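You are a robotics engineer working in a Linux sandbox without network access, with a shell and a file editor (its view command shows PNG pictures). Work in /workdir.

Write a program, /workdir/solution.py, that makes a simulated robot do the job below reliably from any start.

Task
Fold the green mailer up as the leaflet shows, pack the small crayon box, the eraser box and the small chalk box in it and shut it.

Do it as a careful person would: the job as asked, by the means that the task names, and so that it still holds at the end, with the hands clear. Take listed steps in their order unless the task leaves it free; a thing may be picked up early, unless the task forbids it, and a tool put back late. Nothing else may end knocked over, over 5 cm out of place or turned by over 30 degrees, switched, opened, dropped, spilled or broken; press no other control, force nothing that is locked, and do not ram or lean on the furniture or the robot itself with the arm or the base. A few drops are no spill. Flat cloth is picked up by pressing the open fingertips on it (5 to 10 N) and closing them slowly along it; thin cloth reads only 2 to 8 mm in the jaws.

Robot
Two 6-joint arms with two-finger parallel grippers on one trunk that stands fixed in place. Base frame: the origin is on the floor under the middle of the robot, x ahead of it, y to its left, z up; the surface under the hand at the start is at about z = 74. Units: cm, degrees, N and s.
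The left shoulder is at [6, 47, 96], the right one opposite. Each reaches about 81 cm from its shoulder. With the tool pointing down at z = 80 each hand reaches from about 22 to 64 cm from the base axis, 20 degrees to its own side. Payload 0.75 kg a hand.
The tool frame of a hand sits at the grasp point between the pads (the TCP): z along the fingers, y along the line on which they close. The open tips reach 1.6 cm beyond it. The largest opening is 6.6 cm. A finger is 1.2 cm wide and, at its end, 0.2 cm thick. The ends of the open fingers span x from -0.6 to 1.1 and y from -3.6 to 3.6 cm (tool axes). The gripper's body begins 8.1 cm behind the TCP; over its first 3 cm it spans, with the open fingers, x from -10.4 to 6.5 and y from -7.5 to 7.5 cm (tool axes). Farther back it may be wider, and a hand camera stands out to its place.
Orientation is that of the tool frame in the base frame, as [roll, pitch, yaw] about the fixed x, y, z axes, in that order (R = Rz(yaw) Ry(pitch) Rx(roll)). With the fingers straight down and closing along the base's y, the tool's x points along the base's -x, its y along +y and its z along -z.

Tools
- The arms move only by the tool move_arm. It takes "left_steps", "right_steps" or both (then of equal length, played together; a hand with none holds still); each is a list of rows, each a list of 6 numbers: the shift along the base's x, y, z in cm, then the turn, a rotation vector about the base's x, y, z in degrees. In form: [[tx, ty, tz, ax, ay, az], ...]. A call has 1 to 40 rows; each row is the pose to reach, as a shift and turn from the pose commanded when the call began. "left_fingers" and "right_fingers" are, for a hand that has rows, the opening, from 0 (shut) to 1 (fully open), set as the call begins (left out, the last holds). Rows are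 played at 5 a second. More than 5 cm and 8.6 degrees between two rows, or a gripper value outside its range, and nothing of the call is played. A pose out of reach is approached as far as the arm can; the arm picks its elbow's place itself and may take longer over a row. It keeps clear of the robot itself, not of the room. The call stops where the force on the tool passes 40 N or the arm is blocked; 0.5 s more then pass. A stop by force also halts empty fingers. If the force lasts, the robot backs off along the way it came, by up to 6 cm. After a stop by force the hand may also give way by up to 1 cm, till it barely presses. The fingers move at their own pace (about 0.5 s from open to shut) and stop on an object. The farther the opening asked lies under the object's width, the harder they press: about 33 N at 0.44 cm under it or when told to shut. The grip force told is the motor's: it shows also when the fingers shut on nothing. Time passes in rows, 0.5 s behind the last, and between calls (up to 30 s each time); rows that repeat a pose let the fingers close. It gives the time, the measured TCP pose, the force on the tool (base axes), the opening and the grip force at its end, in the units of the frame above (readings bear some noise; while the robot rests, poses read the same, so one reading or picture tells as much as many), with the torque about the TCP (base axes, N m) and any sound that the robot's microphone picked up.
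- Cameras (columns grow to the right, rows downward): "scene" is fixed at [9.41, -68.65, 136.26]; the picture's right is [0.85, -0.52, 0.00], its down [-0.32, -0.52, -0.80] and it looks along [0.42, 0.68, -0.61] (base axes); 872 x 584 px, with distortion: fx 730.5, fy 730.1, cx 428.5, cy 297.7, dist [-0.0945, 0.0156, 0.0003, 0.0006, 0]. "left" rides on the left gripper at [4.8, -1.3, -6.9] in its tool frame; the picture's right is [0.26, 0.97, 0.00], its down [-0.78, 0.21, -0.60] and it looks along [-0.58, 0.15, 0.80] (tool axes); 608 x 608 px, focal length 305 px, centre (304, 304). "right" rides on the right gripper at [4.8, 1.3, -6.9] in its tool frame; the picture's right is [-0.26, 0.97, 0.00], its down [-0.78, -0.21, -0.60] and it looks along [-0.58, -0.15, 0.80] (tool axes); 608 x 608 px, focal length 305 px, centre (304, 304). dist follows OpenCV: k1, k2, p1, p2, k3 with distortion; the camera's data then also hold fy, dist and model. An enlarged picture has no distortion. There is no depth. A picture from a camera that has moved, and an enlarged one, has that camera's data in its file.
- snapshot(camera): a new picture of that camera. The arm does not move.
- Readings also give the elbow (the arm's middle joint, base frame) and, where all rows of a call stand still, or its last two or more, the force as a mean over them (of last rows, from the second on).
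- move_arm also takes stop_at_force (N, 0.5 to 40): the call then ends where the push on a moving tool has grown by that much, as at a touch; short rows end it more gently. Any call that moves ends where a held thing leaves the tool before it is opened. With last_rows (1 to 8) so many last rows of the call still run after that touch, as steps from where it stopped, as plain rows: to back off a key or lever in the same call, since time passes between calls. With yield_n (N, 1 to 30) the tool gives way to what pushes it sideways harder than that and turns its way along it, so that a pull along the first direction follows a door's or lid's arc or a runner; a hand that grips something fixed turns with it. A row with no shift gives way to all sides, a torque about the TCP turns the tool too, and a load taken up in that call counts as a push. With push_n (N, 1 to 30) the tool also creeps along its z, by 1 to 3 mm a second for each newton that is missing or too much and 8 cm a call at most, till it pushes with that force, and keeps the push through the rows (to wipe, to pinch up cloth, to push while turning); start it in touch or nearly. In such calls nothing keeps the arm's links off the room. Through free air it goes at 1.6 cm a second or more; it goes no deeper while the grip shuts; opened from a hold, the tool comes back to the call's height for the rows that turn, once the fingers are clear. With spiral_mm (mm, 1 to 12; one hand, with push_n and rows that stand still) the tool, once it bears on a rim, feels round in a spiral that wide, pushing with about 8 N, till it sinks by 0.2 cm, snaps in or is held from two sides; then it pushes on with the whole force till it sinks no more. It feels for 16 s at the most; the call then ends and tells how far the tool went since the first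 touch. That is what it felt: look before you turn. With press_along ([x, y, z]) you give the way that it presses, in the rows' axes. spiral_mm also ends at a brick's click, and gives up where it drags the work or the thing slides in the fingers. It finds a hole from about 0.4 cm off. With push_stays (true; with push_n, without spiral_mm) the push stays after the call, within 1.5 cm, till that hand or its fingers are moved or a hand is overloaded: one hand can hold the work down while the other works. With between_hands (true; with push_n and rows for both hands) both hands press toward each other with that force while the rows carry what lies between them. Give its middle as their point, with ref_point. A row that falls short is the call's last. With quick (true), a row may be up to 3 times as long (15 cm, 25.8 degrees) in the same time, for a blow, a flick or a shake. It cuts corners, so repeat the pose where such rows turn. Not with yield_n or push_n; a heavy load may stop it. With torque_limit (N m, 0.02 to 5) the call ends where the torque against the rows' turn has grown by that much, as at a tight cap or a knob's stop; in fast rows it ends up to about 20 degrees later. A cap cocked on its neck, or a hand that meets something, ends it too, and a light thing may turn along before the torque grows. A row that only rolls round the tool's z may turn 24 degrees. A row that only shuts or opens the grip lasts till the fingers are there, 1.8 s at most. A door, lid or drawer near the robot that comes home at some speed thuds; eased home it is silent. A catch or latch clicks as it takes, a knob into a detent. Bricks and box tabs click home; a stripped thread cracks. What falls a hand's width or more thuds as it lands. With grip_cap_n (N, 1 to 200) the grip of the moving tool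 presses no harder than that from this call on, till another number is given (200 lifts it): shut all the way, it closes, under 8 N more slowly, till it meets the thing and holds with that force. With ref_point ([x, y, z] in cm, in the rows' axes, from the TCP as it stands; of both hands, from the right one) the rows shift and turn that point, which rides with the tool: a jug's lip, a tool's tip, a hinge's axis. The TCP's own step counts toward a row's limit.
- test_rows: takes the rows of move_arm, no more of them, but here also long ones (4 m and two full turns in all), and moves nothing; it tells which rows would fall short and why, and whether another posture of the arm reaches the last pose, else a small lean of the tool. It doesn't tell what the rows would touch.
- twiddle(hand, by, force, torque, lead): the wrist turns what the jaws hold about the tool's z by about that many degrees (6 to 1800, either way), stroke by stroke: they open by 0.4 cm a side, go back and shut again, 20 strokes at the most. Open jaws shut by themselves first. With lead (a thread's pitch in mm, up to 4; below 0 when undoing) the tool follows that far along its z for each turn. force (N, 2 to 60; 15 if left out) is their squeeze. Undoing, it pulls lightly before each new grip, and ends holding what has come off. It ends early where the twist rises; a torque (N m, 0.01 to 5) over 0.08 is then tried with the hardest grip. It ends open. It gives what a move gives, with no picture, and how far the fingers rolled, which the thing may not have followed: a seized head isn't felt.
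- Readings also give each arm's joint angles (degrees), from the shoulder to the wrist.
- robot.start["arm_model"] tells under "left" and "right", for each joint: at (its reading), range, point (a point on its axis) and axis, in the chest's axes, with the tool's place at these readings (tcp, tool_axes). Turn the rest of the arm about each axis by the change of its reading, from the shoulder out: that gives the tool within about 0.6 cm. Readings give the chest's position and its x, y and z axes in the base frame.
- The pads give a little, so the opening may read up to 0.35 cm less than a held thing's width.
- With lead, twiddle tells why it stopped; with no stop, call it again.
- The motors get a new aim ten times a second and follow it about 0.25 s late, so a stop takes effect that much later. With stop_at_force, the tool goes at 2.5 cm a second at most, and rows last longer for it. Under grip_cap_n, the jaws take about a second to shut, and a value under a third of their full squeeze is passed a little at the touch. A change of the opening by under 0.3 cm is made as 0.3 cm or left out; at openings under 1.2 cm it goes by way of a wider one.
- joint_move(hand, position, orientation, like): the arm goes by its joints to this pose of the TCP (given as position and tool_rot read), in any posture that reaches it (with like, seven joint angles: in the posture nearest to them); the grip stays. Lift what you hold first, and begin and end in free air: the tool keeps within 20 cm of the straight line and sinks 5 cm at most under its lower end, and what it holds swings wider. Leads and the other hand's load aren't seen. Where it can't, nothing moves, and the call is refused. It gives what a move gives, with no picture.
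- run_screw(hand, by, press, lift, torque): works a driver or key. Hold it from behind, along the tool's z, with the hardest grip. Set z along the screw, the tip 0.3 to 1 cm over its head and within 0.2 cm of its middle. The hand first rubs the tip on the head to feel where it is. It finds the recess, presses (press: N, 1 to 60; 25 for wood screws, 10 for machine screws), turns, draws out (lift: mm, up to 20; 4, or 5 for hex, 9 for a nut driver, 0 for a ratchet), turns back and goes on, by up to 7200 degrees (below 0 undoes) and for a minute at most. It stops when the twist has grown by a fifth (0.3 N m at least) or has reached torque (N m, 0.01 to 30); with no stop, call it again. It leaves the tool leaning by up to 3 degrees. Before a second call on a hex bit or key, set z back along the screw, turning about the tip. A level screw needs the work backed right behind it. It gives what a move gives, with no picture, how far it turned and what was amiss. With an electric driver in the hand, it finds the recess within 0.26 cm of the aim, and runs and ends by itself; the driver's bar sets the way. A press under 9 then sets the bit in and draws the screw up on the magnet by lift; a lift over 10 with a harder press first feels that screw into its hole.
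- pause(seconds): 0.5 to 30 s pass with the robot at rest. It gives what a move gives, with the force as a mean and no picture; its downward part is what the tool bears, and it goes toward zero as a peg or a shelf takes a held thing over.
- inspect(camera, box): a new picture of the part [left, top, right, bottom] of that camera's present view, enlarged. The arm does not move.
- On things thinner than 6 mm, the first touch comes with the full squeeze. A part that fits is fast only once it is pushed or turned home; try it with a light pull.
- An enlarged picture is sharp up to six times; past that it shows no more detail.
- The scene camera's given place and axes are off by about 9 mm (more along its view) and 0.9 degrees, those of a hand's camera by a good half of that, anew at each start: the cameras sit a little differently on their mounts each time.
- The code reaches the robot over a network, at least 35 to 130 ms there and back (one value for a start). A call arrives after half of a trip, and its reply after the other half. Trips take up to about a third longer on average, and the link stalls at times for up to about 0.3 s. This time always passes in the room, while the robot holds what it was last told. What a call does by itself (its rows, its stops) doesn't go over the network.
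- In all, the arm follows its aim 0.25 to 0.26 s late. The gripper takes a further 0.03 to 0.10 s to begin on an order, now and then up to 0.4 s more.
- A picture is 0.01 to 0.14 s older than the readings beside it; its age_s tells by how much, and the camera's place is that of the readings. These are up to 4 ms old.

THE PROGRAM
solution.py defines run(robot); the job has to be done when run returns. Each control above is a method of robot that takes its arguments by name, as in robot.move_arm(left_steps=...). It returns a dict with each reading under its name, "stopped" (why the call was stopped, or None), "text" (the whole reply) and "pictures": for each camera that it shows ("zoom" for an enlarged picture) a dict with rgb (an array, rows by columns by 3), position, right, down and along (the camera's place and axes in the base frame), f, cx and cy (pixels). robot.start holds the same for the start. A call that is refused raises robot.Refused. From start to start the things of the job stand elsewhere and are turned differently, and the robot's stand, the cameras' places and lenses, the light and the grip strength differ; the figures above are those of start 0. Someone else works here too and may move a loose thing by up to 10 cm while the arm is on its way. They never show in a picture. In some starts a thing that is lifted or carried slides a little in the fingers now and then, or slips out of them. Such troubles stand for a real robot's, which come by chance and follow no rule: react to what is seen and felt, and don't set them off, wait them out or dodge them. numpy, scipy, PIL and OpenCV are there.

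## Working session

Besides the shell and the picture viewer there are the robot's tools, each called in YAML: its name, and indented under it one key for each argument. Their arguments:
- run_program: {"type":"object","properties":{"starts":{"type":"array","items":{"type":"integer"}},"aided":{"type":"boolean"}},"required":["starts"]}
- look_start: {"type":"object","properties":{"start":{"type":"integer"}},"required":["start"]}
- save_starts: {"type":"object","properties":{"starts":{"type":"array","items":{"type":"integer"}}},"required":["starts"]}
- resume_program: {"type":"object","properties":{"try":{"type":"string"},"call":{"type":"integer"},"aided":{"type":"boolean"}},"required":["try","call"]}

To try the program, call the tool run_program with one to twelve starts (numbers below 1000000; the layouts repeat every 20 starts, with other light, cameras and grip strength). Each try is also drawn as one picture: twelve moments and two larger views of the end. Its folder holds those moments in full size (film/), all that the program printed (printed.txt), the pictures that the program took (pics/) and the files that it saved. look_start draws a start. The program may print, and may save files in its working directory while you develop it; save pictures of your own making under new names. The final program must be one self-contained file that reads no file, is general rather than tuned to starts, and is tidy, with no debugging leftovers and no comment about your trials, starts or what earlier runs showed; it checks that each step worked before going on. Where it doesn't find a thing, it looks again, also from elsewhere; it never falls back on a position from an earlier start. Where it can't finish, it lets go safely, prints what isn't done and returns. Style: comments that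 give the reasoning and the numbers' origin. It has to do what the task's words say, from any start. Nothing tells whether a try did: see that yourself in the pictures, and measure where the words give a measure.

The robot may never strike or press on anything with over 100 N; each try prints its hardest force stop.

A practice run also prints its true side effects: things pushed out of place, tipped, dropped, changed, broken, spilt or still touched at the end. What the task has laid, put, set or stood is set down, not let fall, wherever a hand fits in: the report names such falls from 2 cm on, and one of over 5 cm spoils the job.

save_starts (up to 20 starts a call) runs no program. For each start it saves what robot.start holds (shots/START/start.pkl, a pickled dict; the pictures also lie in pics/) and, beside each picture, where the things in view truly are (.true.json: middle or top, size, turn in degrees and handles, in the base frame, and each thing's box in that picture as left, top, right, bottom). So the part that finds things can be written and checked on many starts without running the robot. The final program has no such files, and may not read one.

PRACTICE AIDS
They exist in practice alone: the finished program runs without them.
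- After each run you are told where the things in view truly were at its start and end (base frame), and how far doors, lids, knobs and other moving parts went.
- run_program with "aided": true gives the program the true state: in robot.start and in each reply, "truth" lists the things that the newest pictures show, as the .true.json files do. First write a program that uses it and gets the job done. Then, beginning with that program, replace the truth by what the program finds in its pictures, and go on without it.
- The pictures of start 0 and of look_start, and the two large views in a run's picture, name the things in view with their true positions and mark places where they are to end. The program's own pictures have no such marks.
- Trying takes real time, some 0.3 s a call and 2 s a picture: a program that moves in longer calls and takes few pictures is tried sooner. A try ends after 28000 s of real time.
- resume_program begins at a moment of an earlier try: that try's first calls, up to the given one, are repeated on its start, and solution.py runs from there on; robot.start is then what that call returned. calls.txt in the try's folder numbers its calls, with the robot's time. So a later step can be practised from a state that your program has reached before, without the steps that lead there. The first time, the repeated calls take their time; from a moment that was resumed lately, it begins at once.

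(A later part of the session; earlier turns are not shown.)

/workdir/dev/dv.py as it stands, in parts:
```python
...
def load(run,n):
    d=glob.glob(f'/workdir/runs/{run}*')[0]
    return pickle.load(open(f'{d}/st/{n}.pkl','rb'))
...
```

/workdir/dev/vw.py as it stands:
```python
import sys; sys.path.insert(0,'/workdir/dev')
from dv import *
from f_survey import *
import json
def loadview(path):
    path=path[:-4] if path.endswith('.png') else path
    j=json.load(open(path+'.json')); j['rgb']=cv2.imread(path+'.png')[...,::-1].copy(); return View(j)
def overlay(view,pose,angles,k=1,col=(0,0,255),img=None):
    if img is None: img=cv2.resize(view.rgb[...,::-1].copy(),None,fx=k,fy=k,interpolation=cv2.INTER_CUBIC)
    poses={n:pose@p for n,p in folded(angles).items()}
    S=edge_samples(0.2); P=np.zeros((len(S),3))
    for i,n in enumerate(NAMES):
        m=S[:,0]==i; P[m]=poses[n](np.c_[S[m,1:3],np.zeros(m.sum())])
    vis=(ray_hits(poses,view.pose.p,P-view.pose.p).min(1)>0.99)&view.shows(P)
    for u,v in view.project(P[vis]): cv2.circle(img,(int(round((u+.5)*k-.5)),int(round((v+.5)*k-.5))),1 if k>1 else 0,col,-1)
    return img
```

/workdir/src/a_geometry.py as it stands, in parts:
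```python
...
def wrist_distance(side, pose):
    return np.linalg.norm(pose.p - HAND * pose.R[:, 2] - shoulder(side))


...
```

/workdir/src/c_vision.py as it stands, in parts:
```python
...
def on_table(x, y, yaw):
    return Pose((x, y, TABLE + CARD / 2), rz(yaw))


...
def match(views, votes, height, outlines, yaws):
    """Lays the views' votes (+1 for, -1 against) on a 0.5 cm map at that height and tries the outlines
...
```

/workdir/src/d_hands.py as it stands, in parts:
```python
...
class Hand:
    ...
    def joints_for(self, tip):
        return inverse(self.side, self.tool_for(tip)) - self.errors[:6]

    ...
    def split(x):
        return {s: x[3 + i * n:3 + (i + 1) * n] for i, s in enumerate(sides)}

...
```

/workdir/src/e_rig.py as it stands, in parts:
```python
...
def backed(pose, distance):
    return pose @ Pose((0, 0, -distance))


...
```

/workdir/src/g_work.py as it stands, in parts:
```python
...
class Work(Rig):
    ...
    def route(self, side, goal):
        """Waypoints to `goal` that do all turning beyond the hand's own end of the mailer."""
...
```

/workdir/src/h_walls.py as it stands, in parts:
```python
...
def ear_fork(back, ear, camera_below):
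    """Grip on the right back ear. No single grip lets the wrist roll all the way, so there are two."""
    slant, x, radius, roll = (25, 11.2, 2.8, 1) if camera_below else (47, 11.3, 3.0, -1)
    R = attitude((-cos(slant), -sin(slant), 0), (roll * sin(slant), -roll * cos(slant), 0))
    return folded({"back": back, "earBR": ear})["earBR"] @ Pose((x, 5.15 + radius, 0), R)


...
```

View /workdir/runs/068_start3/film.png

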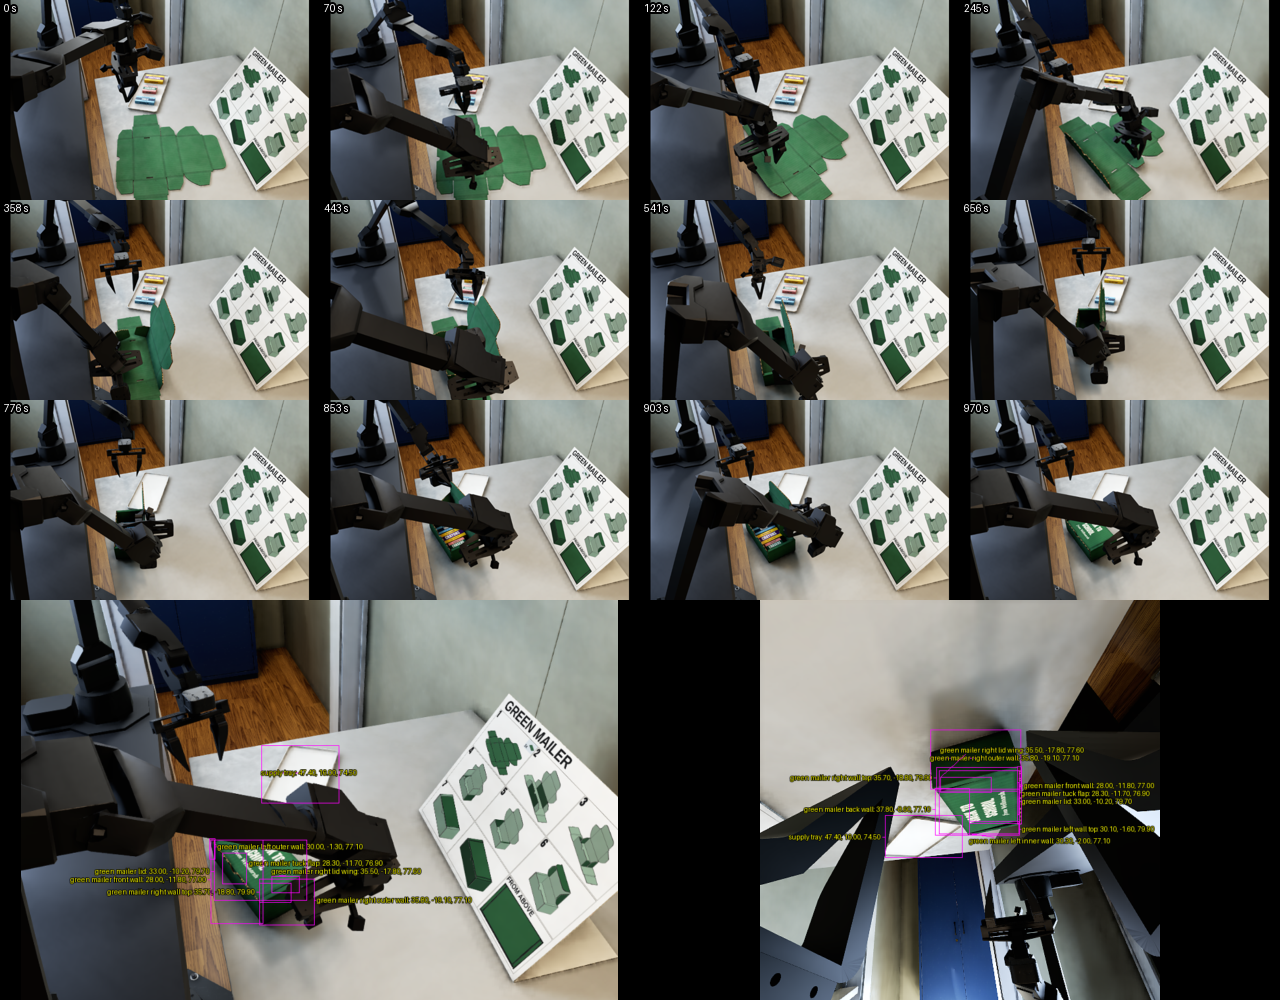

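```bash
cd /workdir; cat > /tmp/r.py <<'E'
import sys,re,glob,os
for d in sorted(glob.glob('/workdir/runs/'+sys.argv[1]+'*')):
    ang={}; out=None; print(os.path.basename(d))
    for l in open(d+'/log.txt'):
        for k,v in re.findall(r'(\w+)=(-?\d+)',l): ang[k]=int(v)
        m=re.match(r'\[(\d+)\] (\w+):(\d+) ?(\w)?',l)
        if 'click' in l and 'NOTE' in l: print('      click',l[:6])
        if 'TROUBLE' in l: print('      ',l[:70].strip())
        if not m: continue
        n,f,ln,s=m.groups(); e=re.search(r'e\[([^\]]*)\]',l); w=re.search(r' w([\d.]+)',l)
        if f=='lay_over' and e:
            E=s.upper(); out=f"  {n} {E} f{ang['front']} b{ang['back']} lay({ang['outer'+E]},{ang['top'+E]},{ang.get('inner'+E)})"
        elif out and f in('clamp','roll_flap'):
            if f=='clamp' or ln in sys.argv[2:]: out+=f" {f[0]}{ln}[{ang['top'+E]},{ang['inner'+E]} {','.join(e[1].split()) if e else ''} {w[1] if w else ''}]"
            if not e: print(out,'->',ang['outer'+E],ang['top'+E],ang['inner'+E],'f',ang['front']); out=None
E
python3 /tmp/r.py 068 110 114 | sed 's/\.,/,/g; s/-0,/0,/g'
```

```text
068_start1
  244 R f80 b87 lay(84,74,36) c93[70,111 0.1,0.2,0.2 0.88] r110[70,111 0.1,0.2,0.5 0.88] r114[65,116 0.3,0.3,0.3 0.88] -> 51 39 67 f 80
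  262 R f87 b90 lay(80,44,72) c93[65,115 0.1,0.1,0.1 0.88] r110[65,115 0.1,0.2,0.5 0.88] r114[62,117 0.3,0.2,0.5 0.84] -> 51 39 69 f 87
  280 R f87 b90 lay(76,42,75) c93[64,116 0.1,0.1,0.1 0.88] r110[64,116 0.1,0.1,0.5 0.88] r114[63,117 0.3,0.1,0.5 0.84] -> 51 39 70 f 87
       [302] TROUBLE stopped in row 3 (right hand): the force on the tool pas
  324 R f84 b87 lay(75,25,91) c93[57,122 0.2,0.3,0.1 0.84] r110[57,122 0.2,0.4,0.4 0.84] r114[60,122 0.3,0.2,0.2 0.84] -> 51 25 74 f 84
  342 R f84 b87 lay(72,33,87) c93[58,122 0,0.2,0.1 0.84] r110[58,122 0,0.3,0.4 0.88] r114[60,122 0.2,0.3,0.3 0.88] -> 51 26 74 f 84
  360 R f84 b87 lay(77,31,85) c93[58,122 0.2,0.2,0.1 0.88] r110[58,122 0.2,0.2,0.4 0.88] r114[58,121 0.3,0.3,0.3 0.84] -> 51 27 74 f 84
  378 R f87 b87 lay(77,32,85) c93[58,122 0.1,0.1,0.1 0.88] r110[58,122 0.1,0.2,0.5 0.88] r114[60,119 0.2,0.2,0.3 0.88] -> 51 27 74 f 87
       [391] TROUBLE the right side wall does not click home
  411 R f87 b86 lay(78,32,84) c93[59,121 0,0.2,0.1 0.88] r110[59,121 0,0.2,0.4 0.88] r114[58,121 0.2,0.2,0.5 0.84] -> 52 28 74 f 87
  429 R f90 b86 lay(78,32,84) c93[58,121 -0.1,0.2,0.2 0.88] r110[58,121 -0.1,0.3,0.5 0.84] r114[61,121 0.2,0.2,0.3 0.88] -> 51 28 74 f 85
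  447 R f89 b86 lay(79,32,84) c93[58,121 0,0.2,0.1 0.88] r110[58,121 0,0.2,0.5 0.84] r114[59,121 0.2,0.2,0.4 0.84] -> 51 28 74 f 85
  465 R f88 b86 lay(78,32,84) c93[58,121 0.1,0.2,0.2 0.88] r110[58,121 0.1,0.2,0.5 0.88] r114[58,121 0.3,0.2,0.4 0.84] -> 51 28 74 f 85
       [478] TROUBLE the right side wall does not click home
  497 R f90 b87 lay(80,32,84) c93[58,122 0.1,0.2,0.1 0.88] r110[58,122 0.1,0.3,0.5 0.88] r114[58,121 0.2,0.2,0.3 0.84] -> 51 28 74 f 86
  515 R f89 b87 lay(79,32,84) c93[58,121 0.1,0.3,0.1 0.88] r110[58,121 0.1,0.3,0.4 0.88] r114[58,121 0.1,0.2,0.5 0.84] -> 51 28 74 f 86
  533 R f90 b87 lay(79,33,84) c93[58,122 -0.1,0.3,0.1 0.88] r110[58,122 -0.1,0.3,0.4 0.88] r114[60,122 0.1,0.3,0.3 0.88] -> 51 28 74 f 85
  551 R f89 b87 lay(78,33,84) c93[58,121 -0.1,0.2,0.1 0.88] r110[58,121 -0.1,0.2,0.4 0.88] r114[58,121 0.1,0.3,0.5 0.84] -> 51 28 74 f 85
       [564] TROUBLE the right side wall does not click home
068_start11
      click [271] 
  307 L f87 b89 lay(88,94,8) c93[69,111 0,0.4,0.7 0.86] r110[69,111 0,0.4,1.8 0.86] r114[70,106 0.3,0.1,1.6 1.22] -> 51 56 61 f 87
      click [334] 
       [352] TROUBLE the eraser box is not where it was
       [376] TROUBLE the eraser box is not where it was
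068_start12
       [153] TROUBLE the fingers missed the card
  318 R f79 b89 lay(84,75,34) c93[70,111 -0.1,0.2,0.3 0.89] r110[70,111 -0.1,0.2,0.6 0.89] r114[64,115 0.1,0.3,0.3 0.86] -> 51 39 66 f 79
  336 R f86 b89 lay(78,45,74) c93[66,114 -0.1,0.1,0.1 0.86] r110[66,114 -0.1,0.1,0.5 0.86] r114[63,116 0.1,0.2,0.4 0.86] -> 51 39 69 f 83
       [355] TROUBLE stopped in row 6 (right hand): the force on the tool pas
       [378] TROUBLE stopped in row 6 (right hand): the force on the tool pas
       [401] TROUBLE stopped in row 5 (right hand): the force on the tool pas
       [424] TROUBLE stopped in row 5 (right hand): the force on the tool pas
068_start13
      click [275] 
  308 L f87 b91 lay(86,94,8) c93[69,111 -0.2,0.5,0.6 0.87] r110[69,111 -0.1,0.5,1.9 0.87] r114[70,104 0.1,0.3,1.4 1.23] -> 51 56 61 f 87
  327 L f87 b91 lay(60,52,61) c93[-2,137 0.9,0,1.2 4.03] c95[1,137 0.5,-0.4,0.1 4.0] -> 51 5 79 f 87
  341 L f87 b91 lay(62,12,90) c93[-16,58 0.6,0.2,1.6 2.41] c95[-44,76 0.4,0.2,1.3 2.16] c98[-16,65 0.5,0.4,1.2 2.97] c93[-16,65 0.5,0.4,1.2 2.77] c95[-75,81 0.2,0.6,1.7 0.64] r110[-60,81 0.4,0.9,3.1 0.87] r114[-109,123 0.3,0.9,2.4 0.76] -> 50 -52 76 f 87
       [362] TROUBLE the mailer does not look as it should
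       [419] TROUBLE the left side wall does not click home
       [449] TROUBLE stopped in row 6 (left hand): the force on the tool pass
  470 L f87 b91 lay(70,66,51) c93[70,110 -0.1,0.3,0.5 0.87] r110[70,110 -0.1,0.4,1.8 0.87] r114[74,100 0.2,0.4,1.7 1.46] -> 51 67 45 f 87
      click [496] 
068_start19
       [197] TROUBLE the hands keep being stopped on their way
       [211] TROUBLE a pose is out of reach
       [222] TROUBLE the hands keep being stopped on their way
       [233] TROUBLE a pose is out of reach
068_start3
      click [263] 
      click [304] 
068_start7
      click [232] 
      click [274] 
068_start9
  268 R f82 b88 lay(84,75,34) c93[68,112 -0.2,0.3,0.1 0.86] r110[68,112 -0.2,0.3,0.5 0.86] r114[70,110 0,0.3,0.3 0.86] -> 51 43 64 f 82
       [287] TROUBLE stopped in row 6 (right hand): the force on the tool pas
  309 R f88 b88 lay(75,47,69) c93[69,111 -0.3,0.3,0.2 0.86] r110[69,111 -0.2,0.3,0.5 0.86] r114[69,111 0.1,0.2,0.4 0.86] -> 52 43 66 f 85
      click [342] 
      click [376] 
```

```bash
cd /workdir; sed -i 's/if not e: print(out/if not e or "roll_flap:116" in l: print(out/; s/^        if .click. in l and.*/        if "click" in l and "NOTE" in l: print(out or "","      click",l[:6]); out=None/' /tmp/r.py; python3 /tmp/r.py 068 110 114 | sed 's/\.,/,/g; s/-0,/0,/g' | grep -B1 -E "click \[" | grep -v TROUB; dev/lg 200 068 3 | awk '/STEP 5/{p=1} /STEP 7/{p=0} p' | grep -vE "hold:|shut_on|open_and"
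```

```text
068_start11
  263 R f81 b89 lay(84,77,33) c93[69,111 0.2,0.3,0.3 0.86] r110[69,111 0.2,0.3,0.6 0.86]       click [271] 
  307 L f87 b89 lay(88,94,8) c93[69,111 0,0.4,0.7 0.86] r110[69,111 0,0.4,1.8 0.86] r114[70,106 0.3,0.1,1.6 1.22] -> 51 56 61 f 87
  326 L f87 b89 lay(72,53,66) c93[68,112 0.3,0.3,0.2 0.86] r110[68,112 0.3,0.3,1.6 0.86]       click [334] 
--
068_start13
  267 R f81 b88 lay(84,80,29) c93[72,108 0.2,0.2,0.2 0.87] r110[72,108 0.2,0.2,0.6 0.87]       click [275] 
--
  470 L f87 b91 lay(70,66,51) c93[70,110 -0.1,0.3,0.5 0.87] r110[70,110 -0.1,0.4,1.8 0.87] r114[74,100 0.2,0.4,1.7 1.46] -> 51 67 45 f 87
  488 L f87 b91 lay(67,54,64) c93[68,112 0.3,0.2,0.2 0.84] r110[68,112 0.3,0.2,1.7 0.84]       click [496] 
--
068_start3
  255 R f81 b88 lay(82,74,36) c93[69,111 -0.1,0.3,0.2 0.85] r110[69,111 -0.1,0.3,0.6 0.85]       click [263] 
  296 L f87 b88 lay(84,94,11) c93[69,111 -0.1,0.4,0.8 0.88] r110[69,111 0,0.4,1.9 0.85]       click [304] 
068_start7
  224 R f84 b88 lay(84,78,32) c93[69,111 0.1,0.3,0.1 0.88] r110[69,111 0.1,0.3,0.5 0.88]       click [232] 
  265 L f87 b90 lay(83,95,8) c93[70,110 -0.1,0.2,0.9 0.88] r110[70,110 -0.1,0.2,1.9 0.88]       click [274] 
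--
  309 R f88 b88 lay(75,47,69) c93[69,111 -0.3,0.3,0.2 0.86] r110[69,111 -0.2,0.3,0.5 0.86] r114[69,111 0.1,0.2,0.4 0.86] -> 52 43 66 f 85
  327 R f88 b88 lay(73,43,72) c93[68,112 0,0.2,0.1 0.86] r110[68,112 0,0.2,0.5 0.86] r114[69,111 0.2,0.3,0.5 0.88]       click [342] 
  368 L f88 b88 lay(84,93,14) c93[70,110 0.2,0.3,1.1 0.86] r110[70,110 0.2,0.3,2. 0.86]       click [376] 
[230] STEP 5 roll the right side wall
[231] let_go:120 l e[0.1 0.1 0.1] F[10 4 -2] w0.17 front=88
[245] LOOK raise_flap:53 2 363 0.87 moved [0.4 0.2] 0 off [0.4 -0.28] -0.2 {}
[246] raise_flap:56 l e[0.2 0.2 0.3] F[5 4 -2] w0.2 | r e[0.1 0.1 0.1] F[-2 -2 2] w5.0 outerL=9 mailer(32.6,-20.2,75.7,-89,9)
[247] raise_flap:57 r e[-0.1 0.1 -0.1] F[1 3 -4] w5.0 
[248] raise_flap:60 l e[0.3 0.4 0.8] F[-6 -3 5] w0.2 | r e[0 0.1 -0.2] F[1 3 -5] w5.0 outerR=16 topR=8 innerR=7 mailer(32.7,-20.4,74.3,-89,1)
[249] raise_flap:61 r e[-0.1 0.2 0.1] F[1 0 3] w4.96 earFR=90 earBR=90 outerR=90 topR=81 innerR=14
[250] raise_flap:62 outerL=1 outerR=50 topR=45 innerR=4
[253] LOOK fold_side:141 2 217 0.86 moved [0 -0.2] -1 off [0.41 -0.29] -0.9 {'topR': (41, 45), 'innerR': (7, 4)}
[255] lay_over:84 r e[-0.1 0.1 0.3] F[-2 -1 6] w6.6 front=81 outerR=82 topR=74 innerR=36
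[256] roll_flap:107 r e[-0.1 0.2 0.1] F[3 -2 3] w3.94 outerR=90 topR=83 innerR=61 mailer(32.4,-20.8,74.1,-88,0)
[257] roll_flap:108 r e[0.1 0.2 0.1] F[4 -2 2] w2.65 topR=86 innerR=75
[258] clamp:93 r e[-0.1 0.3 0.2] F[-2 1 4] w0.85 topR=69 innerR=111 mailer(32.9,-20.1,74.1,-91,0)
[259] roll_flap:110 r e[-0.1 0.3 0.6] F[1 -3 23] w0.85 
[260] roll_flap:111 r e[-0.1 0 -0.1] F[-3 2 -3] w1.97 innerR=100 mailer(32.8,-20.5,74.2,-89,0)
[261] roll_flap:112 r e[-0.2 0 -0.1] F[-3 3 -3] w1.97 
[262] roll_flap:113 r e[0.2 -0.1 -0.1] F[-1 1 0] w0.85 innerR=110
[263] NOTE heard: click
[263] roll_flap:114 r e[0.3 0.1 0.3] F[8 -5 16] w0.88 front=87 topR=80 innerR=100
[264] roll_flap:115 r e[-0.1 0.1 0] F[-1 2 -3] w3.09 
[268] LOOK fold_side:145 2 245 0.80 [186, 165] moved [0.2 0.3] 0 off [0.57 -0.36] -0.5 {'front': (90, 88)}
[270] press_home:126 r e[-0.2 0.1 0.6] F[7 -9 21] w0.0 topR=94 innerR=86
[271] STEP 6 roll the left side wall
[285] LOOK raise_flap:53 2 292 0.83 moved [-0.1 0.1] 0 off [0.55 -0.23] -0.1 {'topR': (86, 93)}
[286] raise_flap:56 r e[0.1 0.2 0] F[0 -1 2] w0.17 | l e[0 -0.1 -0.1] F[1 1 1] w4.96 lid=0 mailer(32.9,-20.5,75.7,-93,9)
[287] raise_flap:57 l e[0.1 -0.1 0] F[-3 -3 2] w4.96 
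[288] raise_flap:60 r e[0 0.2 0.2] F[1 0 0] w0.17 | l e[-0.1 -0.1 -0.2] F[0 0 -4] w5.0 lid=3 outerL=15 topL=10 innerL=8 mailer(32.6,-20.1,74.3,-93,1)
[289] raise_flap:61 l e[0.2 0.1 0.4] F[-5 -3 3] w4.96 earFL=90 outerL=90 topL=80
[290] raise_flap:62 topL=44 innerL=2
[294] LOOK fold_side:141 2 280 0.85 moved [0 0] 0 off [0.67 -0.21] -1.1 {'innerL': (8, 2), 'topR': (85, 93)}
[295] lay_over:83 topL=44
[296] lay_over:84 l e[0 0.2 0.3] F[2 0 4] w6.6 earBL=89 outerL=84 topL=94 innerL=11
[297] roll_flap:107 l e[0.2 0.1 0.2] F[-6 -3 3] w3.91 outerL=90 topL=99 innerL=42 mailer(34.1,-9.4,74.1,-90,0)
[298] roll_flap:108 l e[0 0.2 0.3] F[-8 -4 5] w2.69 innerL=59
[299] clamp:93 l e[-0.1 0.4 0.8] F[0 0 4] w0.88 topL=69 innerL=111 mailer(34.4,-9.9,74.1,-89,0)
[300] roll_flap:110 l e[0 0.4 1.9] F[-9 -5 23] w0.85 
[301] roll_flap:111 l e[0 -0.1 -0.1] F[8 4 -3] w1.97 topL=74 innerL=95 mailer(34.3,-9.5,74.2,-90,0)
[302] roll_flap:112 l e[0.1 -0.1 -0.2] F[7 3 -3] w2.01 innerL=92
[303] roll_flap:113 l e[-0.3 0 -0.2] F[4 2 0] w0.88 topL=71 innerL=109
[304] NOTE heard: click
[304] roll_flap:114 l e[0 0.4 1.2] F[-12 -6 15] w0.88 topL=80 innerL=100 mailer(34.6,-9.9,74.1,-90,0)
[305] roll_flap:115 l e[-0.1 0.1 -0.1] F[5 3 -2] w3.09 
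[309] LOOK fold_side:145 2 361 0.88 [278, 315] moved [-0.2 0.5] -1 off [0.64 -0.06] -0.9 {'front': (93, 89), 'topR': (84, 93)}
[311] press_home:126 l e[0.5 0.1 1.2] F[-6 -5 11] w0.0 topL=94 innerL=85
```

```bash
cd /workdir; dev/lg 250 068 19 | awk '/STEP 2/{p=1} p' | head -42 | cut -c1-250; dev/lg 150 068 19 | grep -E "LOOK drag" | head -12
```

```text
[158] STEP 2 fold the back wall up
[162] LOOK raise_back:184 3 716 0.94 moved [0.1 0.1] 0 off [0.31 -0.04] 0.1 {'earBR': (-1, 0)}
[164] pinch_up:101 r e[0.1 0.3 0.8] F[0 -9 13] w5.78 
[165] pinch_up:103 r e[0 0.5 1] F[1 -8 15] w5.1 
[166] pinch_up:109 r e[0.3 0.6 1] F[1 -8 14] w4.67 earBR=17
[167] pinch_up:109 r e[0.5 0.7 1] F[3 -6 13] w4.51 earBR=25
[168] pinch_up:109 r e[0.6 0.7 1.1] F[3 -5 13] w4.46 earBR=33
[169] pinch_up:109 r e[0.5 0.7 1.2] F[2 -4 15] w4.45 earBR=50
[171] pinch_up:115 r e[0.6 0.7 1.1] F[1 2 8] w4.38 earBR=25
[172] STOPPED stopped in row 2 (right hand): the held thing left the tool; the commanded pose is now the measured one
[173] pinch_up:118 r e[0 0 0] F[-1 2 -1] w1.02 earBR=22 mailer(34.5,-18.5,74.2,-62,0)
[174] pinch_up:119 r e[0 -0.1 0] F[0 2 -1] w1.81 
[175] pinch_up:120 r e[0.1 -0.3 -0.3] F[0 2 -2] w1.81 
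[179] LOOK pinch_up:123 3 714 0.90 [633, 633] moved [-1.1 0.3] -1 off [0.26 -0.02] 0.1 {'earBR': (21, 22)}
[182] shut_on_card:113 r e[-0.2 0.1 0.5] F[1 7 1] w0.19 earBR=54 mailer(34.3,-17.8,74.2,-62,0)
[184] raise_back:195 r e[0 0.3 0.2] F[1 2 -2] w0.19 back=103 earBR=-8 mailer(34.0,-18.3,74.2,-59,1)
[185] raise_back:196 r e[0.1 0 0] F[-2 -5 3] w0.19 back=68 earBR=2
[186] open_and_leave:108 r e[0 0.2 0.1] F[-1 -2 -1] w2.99 back=54
[188] NOTE right hand out of reach, approached as far as the arm can: row 23 (row 23: joint 2, 5 at its end (1 is at the shoulder); short by 0.2 cm and 7.0 degrees)
[189] NOTE right hand out of reach, approached as far as the arm can: row 2 (row 2: joint 2, 5 at its end (1 is at the shoulder); short by 0.3 cm and 3.0 degrees)
[190] NOTE right hand out of reach, approached as far as the arm can: row 2 (row 2: joint 2, 5 at its end (1 is at the shoulder); short by 0.3 cm and 2.0 degrees)
[191] NOTE right hand out of reach, approached as far as the arm can: row 2 (row 2: joint 2, 5 at its end (1 is at the shoulder); short by 0.4 cm and 3.0 degrees)
[192] NOTE right hand out of reach, approached as far as the arm can: row 2 (row 2: joint 2, 5 at its end (1 is at the shoulder); short by 0.4 cm and 4.0 degrees)
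[193] NOTE right hand out of reach, approached as far as the arm can: row 2 (row 2: joint 2, 5 at its end (1 is at the shoulder); short by 0.5 cm and 3.0 degrees)
[194] NOTE right hand out of reach, approached as far as the arm can: row 2 (row 2: joint 2, 5 at its end (1 is at the shoulder); short by 0.4 cm and 4.0 degrees)
[195] NOTE right hand out of reach, approached as far as the arm can: row 1 (row 1: joint 2, 5 at its end (1 is at the shoulder); short by 0.3 cm and 1.0 degrees)
[196] NOTE right hand out of reach, approached as far as the arm can: row 2 (row 2: joint 2, 5 at its end (1 is at the shoulder); short by 0.6 cm and 2.0 degrees)
[197] NOTE right hand out of reach, approached as far as the arm can: row 2 (row 2: joint 2, 5 at its end (1 is at the shoulder); short by 0.3 cm and 4.0 degrees)
[197] TROUBLE the hands keep being stopped on their way
[198] open_and_leave:108 l e[0 -0.1 0.1] F[0 0 -2] w6.59 
[200] LOOK recover:162 1 269 0.98 moved [-0.5 -0.1] 1 off [0.36 0.05] -0.9 {'lid': (0, 0)}
[204] LOOK recover:164 3 766 0.95 moved [-0.1 -0.1] 0 off [0.2 0.06] -0.7 {}
[205] NOTE right hand out of reach, approached as far as the arm can: row 31 (row 31: joint 2, 5 at its end (1 is at the shoulder); short by 0.2 cm and 6.0 degrees)
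[206] NOTE right hand out of reach, approached as far as the arm can: row 3 (row 3: joint 2, 5 at its end (1 is at the shoulder); short by 0.1 cm and 4.0 degrees)
[207] NOTE right hand out of reach, approached as far as the arm can: row 1 (row 1: joint 2, 5 at its end (1 is at the shoulder); short by 0.3 cm and 2.0 degrees)
[208] NOTE right hand out of reach, approached as far as the arm can: row 2 (row 2: joint 2, 5 at its end (1 is at the shoulder); short by 0.8 cm and 4.0 degrees)
[209] NOTE right hand out of reach, approached as far as the arm can: row 1 (row 1: joint 2, 5 at its end (1 is at the shoulder); short by 1.0 cm and 2.0 degrees)
[210] NOTE right hand out of reach, approached as far as the arm can: row 1 (row 1: joint 2, 5 at its end (1 is at the shoulder); short by 1.0 cm and 2.0 degrees)
[211] NOTE right hand out of reach, approached as far as the arm can: row 1 (row 1: joint 2, 5 at its end (1 is at the shoulder); short by 1.6 cm and 2.0 degrees)
[211] TROUBLE a pose is out of reach
[212] open_and_leave:108 r e[0 0 0] F[3 6 0] w3.49 
[213] NOTE right hand out of reach, approached as far as the arm can: row 1 (row 1: joint 2, 5 at its end (1 is at the shoulder); short by 0.8 cm and 1.0 degrees)
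[41] LOOK drag:60 3 509 0.90 moved [0 0] 0 off [0.27 -0.01] -0.2 {}
[49] LOOK drag:75 3 627 0.92 moved [0.8 1.9] 10 off [0.28 0] -0.0 {}
[53] LOOK drag:60 3 690 0.95 moved [0 -0.1] 0 off [0.26 -0.07] -0.1 {}
[61] LOOK drag:75 3 668 0.96 moved [1.2 -0.2] 11 off [0.21 0.08] 0.1 {}
[65] LOOK drag:60 3 582 0.96 moved [0 0] 0 off [0.23 0.07] 0.0 {}
[73] LOOK drag:75 3 640 0.95 moved [0.8 0.1] 8 off [0.23 0.02] -0.4 {}
[77] LOOK drag:60 3 651 0.95 moved [0 0] 0 off [0.21 0.03] -0.4 {}
[85] LOOK drag:75 3 669 0.98 moved [1.2 0.4] 5 off [0.29 0.01] -0.0 {}
[89] LOOK drag:60 3 538 0.90 moved [0 0] 0 off [0.25 -0.01] 0.1 {}
[97] LOOK drag:75 3 618 0.97 moved [0.4 0.4] 3 off [0.2 0.01] -0.6 {}
```

```bash
cd /workdir; cat > /tmp/a.py <<'E'
from ex import *
w=load('068_start19',186); w.__class__=Work; h=w.hands['right']; print(h.errors[:6], w.box.p,w.box.yaw,w.angles['back'])
st=pickle.load(open('/workdir/shots/19/start.pkl','rb')); print([j['range'] for j in st['arm_model']['right']['joints']] if 'joints' in st['arm_model']['right'] else st['arm_model']['right'])
g=backed(ear_fork(57,0,False),6)
for p in w.route('right',g): print(p.p, h.joints_for(w.box@p), round(wrist_distance('right',w.box@p)))
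for b in (FLAT,on_table(34,-18.3,-59),on_table(32.8,-20.5,-59),on_table(32.8,-20.5,-72),on_table(32.8,-20.5,-80),on_table(34,-18.3,-72),on_table(32.8,-23,-65)):
    print(b.p[:2],b.yaw)
    P=[backed(ear_fork(54,0,False),6)]+[ear_fork(a,e,False) for a,e in ((54,0),(90,0),(120,-10),(142,-22))]+[backed(ear_fork(88,0,False),6)]
    Q=np.array([h.joints_for(b@p) for p in P]); print('   q1',Q[:,1].round(),'q3',Q[:,3].round(),'q4',Q[:,4].round(),'q5',Q[:,5].round())
    P=[backed(ear_fork(0,55,True),6),ear_fork(0,55,True)]+[ear_fork(a, e, True) for a, e in ((15, 45), (50, 20), (90, 0), (105, -10))]+[backed(ear_fork(68,0,True),6)]
    Q=np.array([h.joints_for(b@p) for p in P]); print('   q1',Q[:,1].round(),'q3',Q[:,3].round(),'q4',Q[:,4].round(),'q5',Q[:,5].round())
E
dev/py /tmp/a.py
```

```text
[-0.16 -0.15  0.89 -0.88 -0.81  1.08] [ 34.76 -18.52  74.14] -61.89908604558327 0.24209413253477097
{'at': [60.2, 13.8, 0.0, 70.42, 0.1, 97.06, 59.9], 'range': [[-175.0, 175.0], [-104.0, 70.0], [0.0, 0.0], [2.0, 178.0], [-175.0, 175.0], [-105.0, 126.0], [-175.0, 175.0]], 'point': [[6.0, -47.0, -4.81], [6.0, -47.0, 0.0], [6.0, -47.0, 0.0], [12.43, -35.77, 27.71], [22.32, -18.5, 29.73], [27.26, -9.87, 30.73], [27.13, -10.06, 20.26]], 'axis': [[0.0, 0.0, 1.0], [-0.8678, 0.4969, 0.0], [0.0, 0.0, 0.0], [-0.8678, 0.4969, 0.0], [0.4944, 0.8634, 0.1007], [-0.8679, 0.4968, 0.0018], [-0.0126, -0.0185, -0.9997]], 'slides': [False, False, False, False, False, False, False], 'tcp': [27.02, -10.24, 10.76], 'tool_axes': [[-0.9999, -0.0046, 0.0119], [-0.0048, 0.9998, -0.0185], [-0.0118, -0.0185, -0.9998]]}
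[21.    6.23 11.  ] [  -2.55   59.65   53.18   49.1   113.71 -107.76] 56
[21.    6.65 11.  ] [ -1.41  61.89  47.63  47.72 116.04 -78.95] 56
[21.    7.07 11.  ] [ -0.33  64.34  41.72  46.34 118.5  -50.05] 57
[21.    7.49 11.  ] [  0.7   67.01  35.35  45.   121.15 -21.01] 58
[21.    7.91 11.  ] [  1.67  70.08  28.13  43.85 124.18   8.37] 59
[21.    8.33 11.  ] [  2.62  74.68  17.72  43.55 128.47  39.11] 59
[21.    8.75 11.  ] [  3.56  77.69  10.42  42.62 131.67  68.62] 60
[21.    9.17 11.  ] [  4.54  77.03  10.42  39.62 132.07  95.03] 61
[15.39  9.17  6.2 ] [  9.49  70.27  33.33  36.33 116.2   88.12] 59
[ 32.8 -20.5] -65.0
   q1 [62. 59. 39. 34. 32. 36.] q3 [34. 35. 46. 65. 81. 41.] q4 [110.  99.  66.  55.  50.  76.] q5 [ 85.  80.  41.  -5. -44.  47.]
   q1 [58. 56. 50. 49. 50. 49. 58.] q3 [26. 27. 35. 53. 57. 54. 49.] q4 [105.  93.  82.  81.  83.  83. 101.] q5 [ -22.  -25.  -45.  -98. -148. -164. -118.]
[ 34.  -18.3] -59.00000000000001
   q1 [82. 67. 44. 38. 35. 42.] q3 [40. 35. 44. 60. 75. 39.] q4 [128. 108.  71.  58.  52.  81.] q5 [ 97.  85.  45.   0. -37.  50.]
   q1 [75. 65. 56. 54. 55. 54. 66.] q3 [28. 26. 34. 51. 56. 53. 50.] q4 [120. 102.  89.  86.  88.  88. 108.] q5 [ -16.  -23.  -42.  -93. -142. -159. -111.]
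[ 32.8 -20.5] -59.00000000000001
   q1 [70. 63. 42. 36. 34. 40.] q3 [34. 33. 43. 60. 74. 38.] q4 [119. 105.  71.  58.  53.  81.] q5 [ 87.  81.  42.  -3. -40.  47.]
   q1 [64. 60. 53. 52. 53. 52. 63.] q3 [25. 25. 33. 50. 54. 51. 47.] q4 [112.  98.  87.  85.  88.  88. 107.] q5 [ -23.  -26.  -46.  -96. -145. -162. -115.]
[ 32.8 -20.5] -72.0
   q1 [56. 54. 36. 31. 30. 32.] q3 [35. 37. 51. 72. 91. 44.] q4 [103.  93.  61.  51.  48.  71.] q5 [ 83.  80.  40.  -9. -50.  46.]
   q1 [52. 52. 46. 45. 47. 46. 53.] q3 [28. 29. 38. 57. 61. 59. 51.] q4 [98. 87. 76. 75. 78. 78. 95.] q5 [ -22.  -24.  -45. -101. -151. -167. -121.]
[ 32.8 -20.5] -80.0
   q1 [49. 50. 32. 28. 27. 27.] q3 [ 38.  41.  57.  82. 104.  48.] q4 [95. 86. 56. 47. 46. 65.] q5 [ 82.  79.  38. -15. -58.  45.]
   q1 [46. 48. 42. 42. 43. 42. 47.] q3 [30. 32. 42. 62. 67. 64. 54.] q4 [90. 81. 70. 70. 73. 73. 88.] q5 [ -21.  -23.  -46. -104. -156. -171. -125.]
[ 34.  -18.3] -72.0
   q1 [59. 57. 37. 32. 31. 33.] q3 [37. 39. 52. 73. 93. 45.] q4 [104.  94.  61.  50.  46.  70.] q5 [ 87.  83.  43.  -6. -48.  49.]
   q1 [56. 55. 48. 47. 48. 47. 54.] q3 [29. 30. 39. 58. 63. 61. 53.] q4 [100.  89.  77.  75.  78.  78.  94.] q5 [ -18.  -21.  -42.  -98. -149. -165. -118.]
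[ 32.8 -23. ] -65.0
   q1 [62. 58. 39. 34. 32. 36.] q3 [32. 33. 45. 62. 77. 39.] q4 [111.  99.  68.  56.  52.  78.] q5 [ 82.  78.  40.  -6. -45.  45.]
   q1 [57. 55. 49. 49. 50. 49. 58.] q3 [25. 25. 34. 51. 54. 52. 47.] q4 [104.  93.  83.  82.  85.  85. 103.] q5 [ -25.  -28.  -48. -100. -149. -165. -119.]
```

```bash
cd /workdir; dev/lg 170 068 12 | awk '/^\[1[2-6][0-9]\]/' | head -40; dev/lg 220 068 11 | awk '/STEP 7/{p=1} /STEP 8/{p=0} p' | grep -E "seek|pick|TROUB|in hand|inside|eraser"
```

```text
[123] LOOK drag:60 3 536 0.95 moved [0 0.1] 0 off [0.19 -0.43] -0.5 {}
[125] drag:66 l e[0.5 0.1 1] F[-8 0 8] w0.0 | r e[0 0.1 0.5] F[2 -3 14] w0.0 
[126] drag:67 l e[0.8 1.3 1] F[-3 2 5] w0.0 | r e[0.1 0.5 0.5] F[-1 5 2] w0.0 mailer(33.8,-19.9,74.1,-67,0)
[127] drag:72 l e[0.7 0.3 1] F[7 2 0] w0.0 | r e[0.2 0.6 0.5] F[2 4 2] w0.0 mailer(32.7,-20.0,74.2,-64,0)
[131] LOOK drag:75 3 467 0.93 moved [0 0.1] 0 off [0.2 -0.4] -0.6 {}
[136] LOOK raise_front:144 3 650 0.98 moved [0 -0.1] 0 off [0.15 -0.43] -0.7 {'front': (22, 24)}
[138] pinch_up:101 r e[0 0.1 0.3] F[1 -7 20] w6.43 
[139] pinch_up:103 r e[0 0.3 0.4] F[0 -9 19] w5.35 mailer(33.2,-19.7,74.2,-64,0)
[140] pinch_up:109 r e[-0.1 0.4 0.3] F[1 -6 11] w5.09 front=40
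[141] pinch_up:109 r e[-0.1 0.3 0.4] F[1 -5 10] w4.99 front=56
[142] pinch_up:109 r e[-0.1 0.3 0.6] F[1 -4 14] w4.73 front=72
[144] pinch_up:115 r e[-0.1 0.1 0.8] F[1 -2 13] w4.44 front=49
[145] pinch_up:118 r e[-0.1 0.4 0.5] F[0 -4 4] w3.86 front=53 mailer(33.6,-19.4,74.2,-64,0)
[146] pinch_up:119 r e[-0.2 0.6 0.5] F[0 -3 1] w4.68 front=41
[147] pinch_up:120 r e[-0.1 0.4 -0.1] F[0 0 -2] w4.66 
[151] LOOK pinch_up:123 3 676 0.97 [657, 657] moved [-0.2 1.5] 1 off [0.22 -0.45] -0.2 {'front': (41, 40)}
[153] shut_on_card:113 r e[-0.1 0.3 0.2] F[0 -4 8] w0.67 front=66 mailer(35.7,-18.2,74.1,-64,0)
[153] TROUBLE the fingers missed the card
[154] open_and_leave:108 r e[0 0 -0.1] F[0 -1 -3] w2.47 front=40 mailer(36.5,-17.5,74.2,-62,0)
[160] LOOK recover:164 3 441 0.96 moved [0.1 0.1] 1 off [0.18 -0.55] -0.7 {'front': (43, 40), 'back': (0, 0)}
[164] LOOK raise_front:152 3 382 0.97 moved [0 0] 0 off [0.2 -0.48] -0.7 {'front': (42, 40)}
[166] shut_on_card:113 r e[-0.2 0.7 0.5] F[-1 -2 4] w0.48 front=73 mailer(38.0,-16.6,74.1,-62,0)
[167] raise_front:156 r e[-0.1 0.5 0.7] F[0 -4 9] w0.29 front=142 earFL=-11 earFR=-11 mailer(36.7,-17.5,74.1,-62,0)
[168] raise_front:157 r e[0 0.2 0.6] F[1 1 8] w0.26 front=95 earFL=-1 earFR=-1
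[169] open_and_leave:108 r e[0 0.2 0.2] F[0 -1 -2] w2.95 front=82
[342] STEP 7 pack the eraser box
[348] seek eraser box [41.48 12.83 74.51] 15.39 0.81
[351] pick 3.50 [-0.06 -0.07 -0.02] 1.15 0.44 off [-0.08 0.22 0.09] 0.5
[352] TROUBLE the eraser box is not where it was
[372] seek eraser box [41.46 12.83 74.56] 16.66 0.80
[375] pick 3.50 [-0.01 -0.07 0] -0.54 0.44 off [-0.15 0.2 0.16] 0.1
[376] TROUBLE the eraser box is not where it was
[396] seek eraser box [41.52 12.82 74.43] 15.14 0.75
[399] pick 3.50 [-0.06 -0.03 0.02] 0.82 0.76 off [-0.03 0.17 0.05] -0.0
[401] pick 0 [0.03 -0.11 -0.06] 0.08 0.87 off [-0.09 0.26 -0.01] 0.0
[403] pick 0 [-0.02 0.12 -0.13] 0.45 0.90 off [-0.03 0.16 -0.14] 0.5
[405] pick:69 l e[0 0.1 0] F[-1 -1 2] w4.1 
[406] take:157 eraser(41.3,12.8,81.1,107,0)
[409] in hand [-0.02 0.03 -0.41] [0.21 0.15 0.45] 0.98
[410] lay_in:115 eraser(32.2,-13.8,82.7,164,15)
[411] lay_in:117 l e[-0.1 0 0] F[-7 -5 1] w4.1 eraser(32.4,-13.9,78.2,164,14)
[412] lay_in:119 l e[-0.1 0 -0.1] F[-6 -5 1] w4.1 eraser(32.4,-14.0,75.6,164,14)
[414] lay_in:122 l e[-0.1 0.1 0.1] F[6 4 -3] w4.61 eraser(32.4,-14.3,75.1,164,0)
[419] inside [('eraser box', 1034, array([2.5, 6.9])), ('chalk box', 0, 0), ('crayon box', 0, 0)]
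```

```bash
cd /workdir; for s in 1 3 7 9 11 12 13 19; do echo -n "$s: "; grep STEP runs/068_start$s/log.txt | sed -E 's/\[([0-9]+)\] STEP ([0-9]+).*/\2@\1/' | tr '\n' ' '; echo; done; for s in 3 7 9 11 13; do dev/lg 200 068 $s | grep -E "inside|room|^068" | grep -v STEP| tail -3; done
```

```text
1: 0@0 1@43 2@128 3@172 4@194 5@220 
3: 0@0 1@37 2@138 3@182 4@204 5@230 6@271 7@312 8@341 9@369 10@395 11@399 12@435 13@462 14@484 
7: 0@0 1@37 2@109 3@152 4@174 5@200 6@240 7@282 8@309 9@335 10@361 11@365 12@401 13@427 14@449 
9: 0@0 1@37 2@151 3@195 4@217 5@243 6@343 7@384 8@411 9@437 10@463 11@467 12@504 13@531 14@553 
11: 0@0 1@37 2@147 3@190 4@212 5@238 6@282 7@342 8@419 9@447 10@475 11@479 12@515 13@542 14@564 
12: 0@0 1@37 2@174 3@245 4@267 5@293 
13: 0@0 1@37 2@150 3@194 4@216 5@242 6@283 7@504 8@531 9@557 10@585 11@589 12@625 13@652 14@674 
19: 0@0 1@37 2@158 
[393] look_inside:141 front=90
[395] inside [('eraser box', 1380, array([2.4, 6.5])), ('chalk box', 1461, array([-6.8, -3.3])), ('crayon box', 2037, array([-2.9, 2.1]))]
[399] room -6.80
[335] inside [('eraser box', 1260, array([2.3, 6.8])), ('chalk box', 1180, array([-6.9, -3.2])), ('crayon box', 0, 0)]
[361] inside [('eraser box', 1258, array([2.46, 6.8])), ('chalk box', 1057, array([-6.9, -3.4])), ('crayon box', 2026, array([-3.1, 1.9]))]
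[365] room -6.90
[437] inside [('eraser box', 1071, array([2.3, 6.7])), ('chalk box', 330, array([-4.1, -3.3])), ('crayon box', 0, 0)]
[463] inside [('eraser box', 924, array([2.6, 6.8])), ('chalk box', 262, array([-3.94, -3.2])), ('crayon box', 1762, array([-2.9, 2]))]
[467] room 6.80
[447] inside [('eraser box', 957, array([2.5, 6.9])), ('chalk box', 1147, array([-7.1, -3.6])), ('crayon box', 0, 0)]
[475] inside [('eraser box', 999, array([2.6, 6.9])), ('chalk box', 1141, array([-7.1, -3.6])), ('crayon box', 1633, array([-2.8, 2.1]))]
[479] room -7.10
[557] inside [('eraser box', 993, array([2.5, 7])), ('chalk box', 704, array([-6.6, -3.2])), ('crayon box', 0, 0)]
[585] inside [('eraser box', 921, array([2.8, 7])), ('chalk box', 706, array([-6.6, -3.2])), ('crayon box', 1700, array([-2.9, 2.1]))]
[589] room 6.94
```

```bash
cd /workdir; cat dev/shape.py | sed -n 1,85p | cut -c1-220
```

```text
"""dev: box model of the gripper (tip frame), clearances and drawings"""
from vw import *
from scipy.spatial import cKDTree
def hexa(x0,y0,z0,x1,y1,z1):
    return np.array([(x,y,z0) for x,y in ((x0[0],y0[0]),(x0[1],y0[0]),(x0[1],y0[1]),(x0[0],y0[1]))]+[(x,y,z1) for x,y in ((x1[0],y1[0]),(x1[1],y1[0]),(x1[1],y1[1]),(x1[0],y1[1]))],float)
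def box(x,y,z): return hexa(x,y,z[0],x,y,z[1])
def parts(w,side='right'):
    P={}; c=1.3 if side=='right' else -1.3
    for s in (-1,1):
        P[f'f{s:+d}']=hexa((-.5,.5),(s*w/2,s*(w/2+.15)),0,(-3.2,2.2),(s*(w/2+.75),s*(w/2+3.1)),-7)
        P[f'c{s:+d}']=box((-2.6,2.0),(s*(w/2+.75),s*(w/2+3.3)),(-7,-9.3))
    P['rail']=box((-2.8,2.0),(-7.5,7.5),(-9.3,-11.8))
    P['cam']=box((2,6.1),(c-1.1,c+1.1),(-9.6,-11.7))
    P['motor']=box((-4,1.5),(-2.5,2.5),(-11.8,-15.5))
    P['d405']=np.array([(x,y,z) for y in (-2.2,2.2) for x,z in ((-7.2,-15.9),(-11.9,-13.9),(-11,-11.6),(-4,-13.8))])
    P['wrist']=box((-3.5,2),(-3,3),(-15.5,-23))
    return P
ED=[(0,1),(1,2),(2,3),(3,0),(4,5),(5,6),(6,7),(7,4),(0,4),(1,5),(2,6),(3,7)]
FA=[(0,1,2,3),(4,5,6,7),(0,1,5,4),(1,2,6,5),(2,3,7,6),(3,0,4,7)]
_c={}
def cloud(w,side):
    k=(round(w,1),side)
    if k not in _c:
        out={}
        for n,V in parts(w,side).items():
            pts=[]
            for a,b,c,d in FA:
                nu=int(max(np.linalg.norm(V[b]-V[a]),np.linalg.norm(V[c]-V[d]))/0.35)+2; nv=int(max(np.linalg.norm(V[d]-V[a]),np.linalg.norm(V[c]-V[b]))/0.35)+2
                u,v=[g.ravel()[:,None] for g in np.meshgrid(np.linspace(0,1,nu),np.linspace(0,1,nv))]
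                pts.append((1-v)*((1-u)*V[a]+u*V[b])+v*((1-u)*V[d]+u*V[c]))
            out[n]=np.vstack(pts)
        _c[k]=out
    return _c[k]
def pdist(name,pose,P):
    q=pose.inv()(P); o=PANELS[name]['outline']; d=np.full(len(q),1e3)
    for a,b in zip(o,np.roll(o,-1,0)):
        t=np.clip((q[:,:2]-a)@(b-a)/((b-a)@(b-a)),0,1); d=np.minimum(d,np.linalg.norm(q[:,:2]-a-t[:,None]*(b-a),axis=1))
    d[within(o,q[:,:2])]=0
    return np.hypot(d,q[:,2])-CARD/2
def clear(hands,angles,B=None,under=1.0,skip_tip=1.2):
    """hands: {side:(pose in mailer frame, opening)} -> text of near pairs"""
    poses=folded(angles); out=[]; C={}
    for side,(T,w) in hands.items():
        C[side]={n:T(p[p[:,2]<-skip_tip]) for n,p in cloud(w,side).items()}
        for n,P in C[side].items():
            for name in NAMES:
                if np.abs(poses[name].R[2,2]-1)<1e-3 and abs(poses[name].p[2])<1e-3: continue
                q=poses[name].inv()(P); o=PANELS[name]['outline']
                m=(np.abs(q[:,2])<under+.2)&np.all(q[:,:2]>o.min(0)-under,1)&np.all(q[:,:2]<o.max(0)+under,1)
                if m.any():
                    d=pdist(name,poses[name],P[m]).min()
                    if d<under: out.append(f'{side[0]}.{n}-{name}:{d:.1f}')
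            if n[0]!='f' and P[:,2].min()<under+0.5: out.append(f'{side[0]}.{n}-table:{P[:,2].min():.1f}')
            if B is not None:
                W=B(P); d=np.hypot(np.maximum(W[:,0]-17,0),np.maximum(W[:,2]-83,0)).min()
                if d<under: out.append(f'{side[0]}.{n}-platform:{d:.1f}')
        if B is not None:
            tool=B@T@NOMINAL_TIP.inv(); q=inverse(side,tool); wd=wrist_distance(side,tool)
            if not (wd<58 and q[1]<65 and 18<q[4]<118 and max(abs(q[3]),abs(q[5]))<160): out.append(f'{side[0]} REACH d{wd:.0f} q{q[1:].round()}')
    if len(C)==2:
        a,b=(np.vstack(list(C[s].values()))[::3] for s in ('left','right'))
        d=cKDTree(a).query(b)[0].min()
        if d<4: out.append(f'hands:{d:.1f}')
    return ' '.join(out)
def draw(hands,angles,eye=(30,-50,30),k=11,size=420,at=(0,0,7)):
    z=unit(-vec(*eye)); x=unit(np.cross(z,(0,0,1)) if abs(z[2])<0.99 else vec(1,0,0)); y=np.cross(z,x); M=np.array([x,y,z])
    pts=[];col=[]
    for n,p in folded(angles).items():
        o=PANELS[n]['outline']; g=np.stack(np.meshgrid(np.arange(o[:,0].min(),o[:,0].max(),.08),np.arange(o[:,1].min(),o[:,1].max(),.08)),-1).reshape(-1,2); g=g[within(o,g)]
        sh=0.55+0.45*abs(p.R[:,2]@unit((.3,-.5,.8))); pts.append(p(np.c_[g,np.zeros(len(g))])); col.append(np.tile(vec(90,200,90)*sh,(len(g),1)))
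        e=np.vstack([a+(b-a)*np.linspace(0,1,150)[:,None] for a,b in zip(o,np.roll(o,-1,0))]); pts.append(p(np.c_[e,np.zeros(len(e))])-0.15*z); col.append(np.zeros((len(e),3)))
    for side,(T,w) in hands.items():
        for n,P in cloud(w,side).items():
            pts.append(T(P)); col.append(np.tile((255,150,80) if side=='left' else (80,120,255),(len(P),1)))
        for n,V in parts(w,side).items():
            e=np.vstack([V[a]+(V[b]-V[a])*np.linspace(0,1,120)[:,None] for a,b in ED]); pts.append(T(e)); col.append(np.tile((120,50,0) if side=='left' else (0,0,140),(len(e),1)))
    P=(np.vstack(pts)-at)@M.T; col=np.vstack(col); o=np.argsort(-P[:,2]); uv=(P[o,:2]*k+size/2).astype(int); ok=np.all((uv>=0)&(uv<size),1)
    im=np.full((size,size,3),255,np.uint8); im[uv[ok,1],uv[ok,0]]=col[o][ok]; return im
def reach(side,B,poses,n=4):
    """min q4, max wrist distance, max |q3|,|q5| along a path"""
    Q=[];D=[]
    for a,b in zip(poses,poses[1:]+poses[-1:]):
        for t in np.arange(n)/n:
            tool=B@a.toward(b,t)@NOMINAL_TIP.inv(); Q.append(inverse(side,tool)); D.append(wrist_distance(side,tool))
    Q=np.array(Q); return f'q4 {Q[:,4].min():.0f}-{Q[:,4].max():.0f} d{max(D):.0f} q3 {abs(Q[:,3]).max():.0f} q5 {abs(Q[:,5]).max():.0f}'
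```

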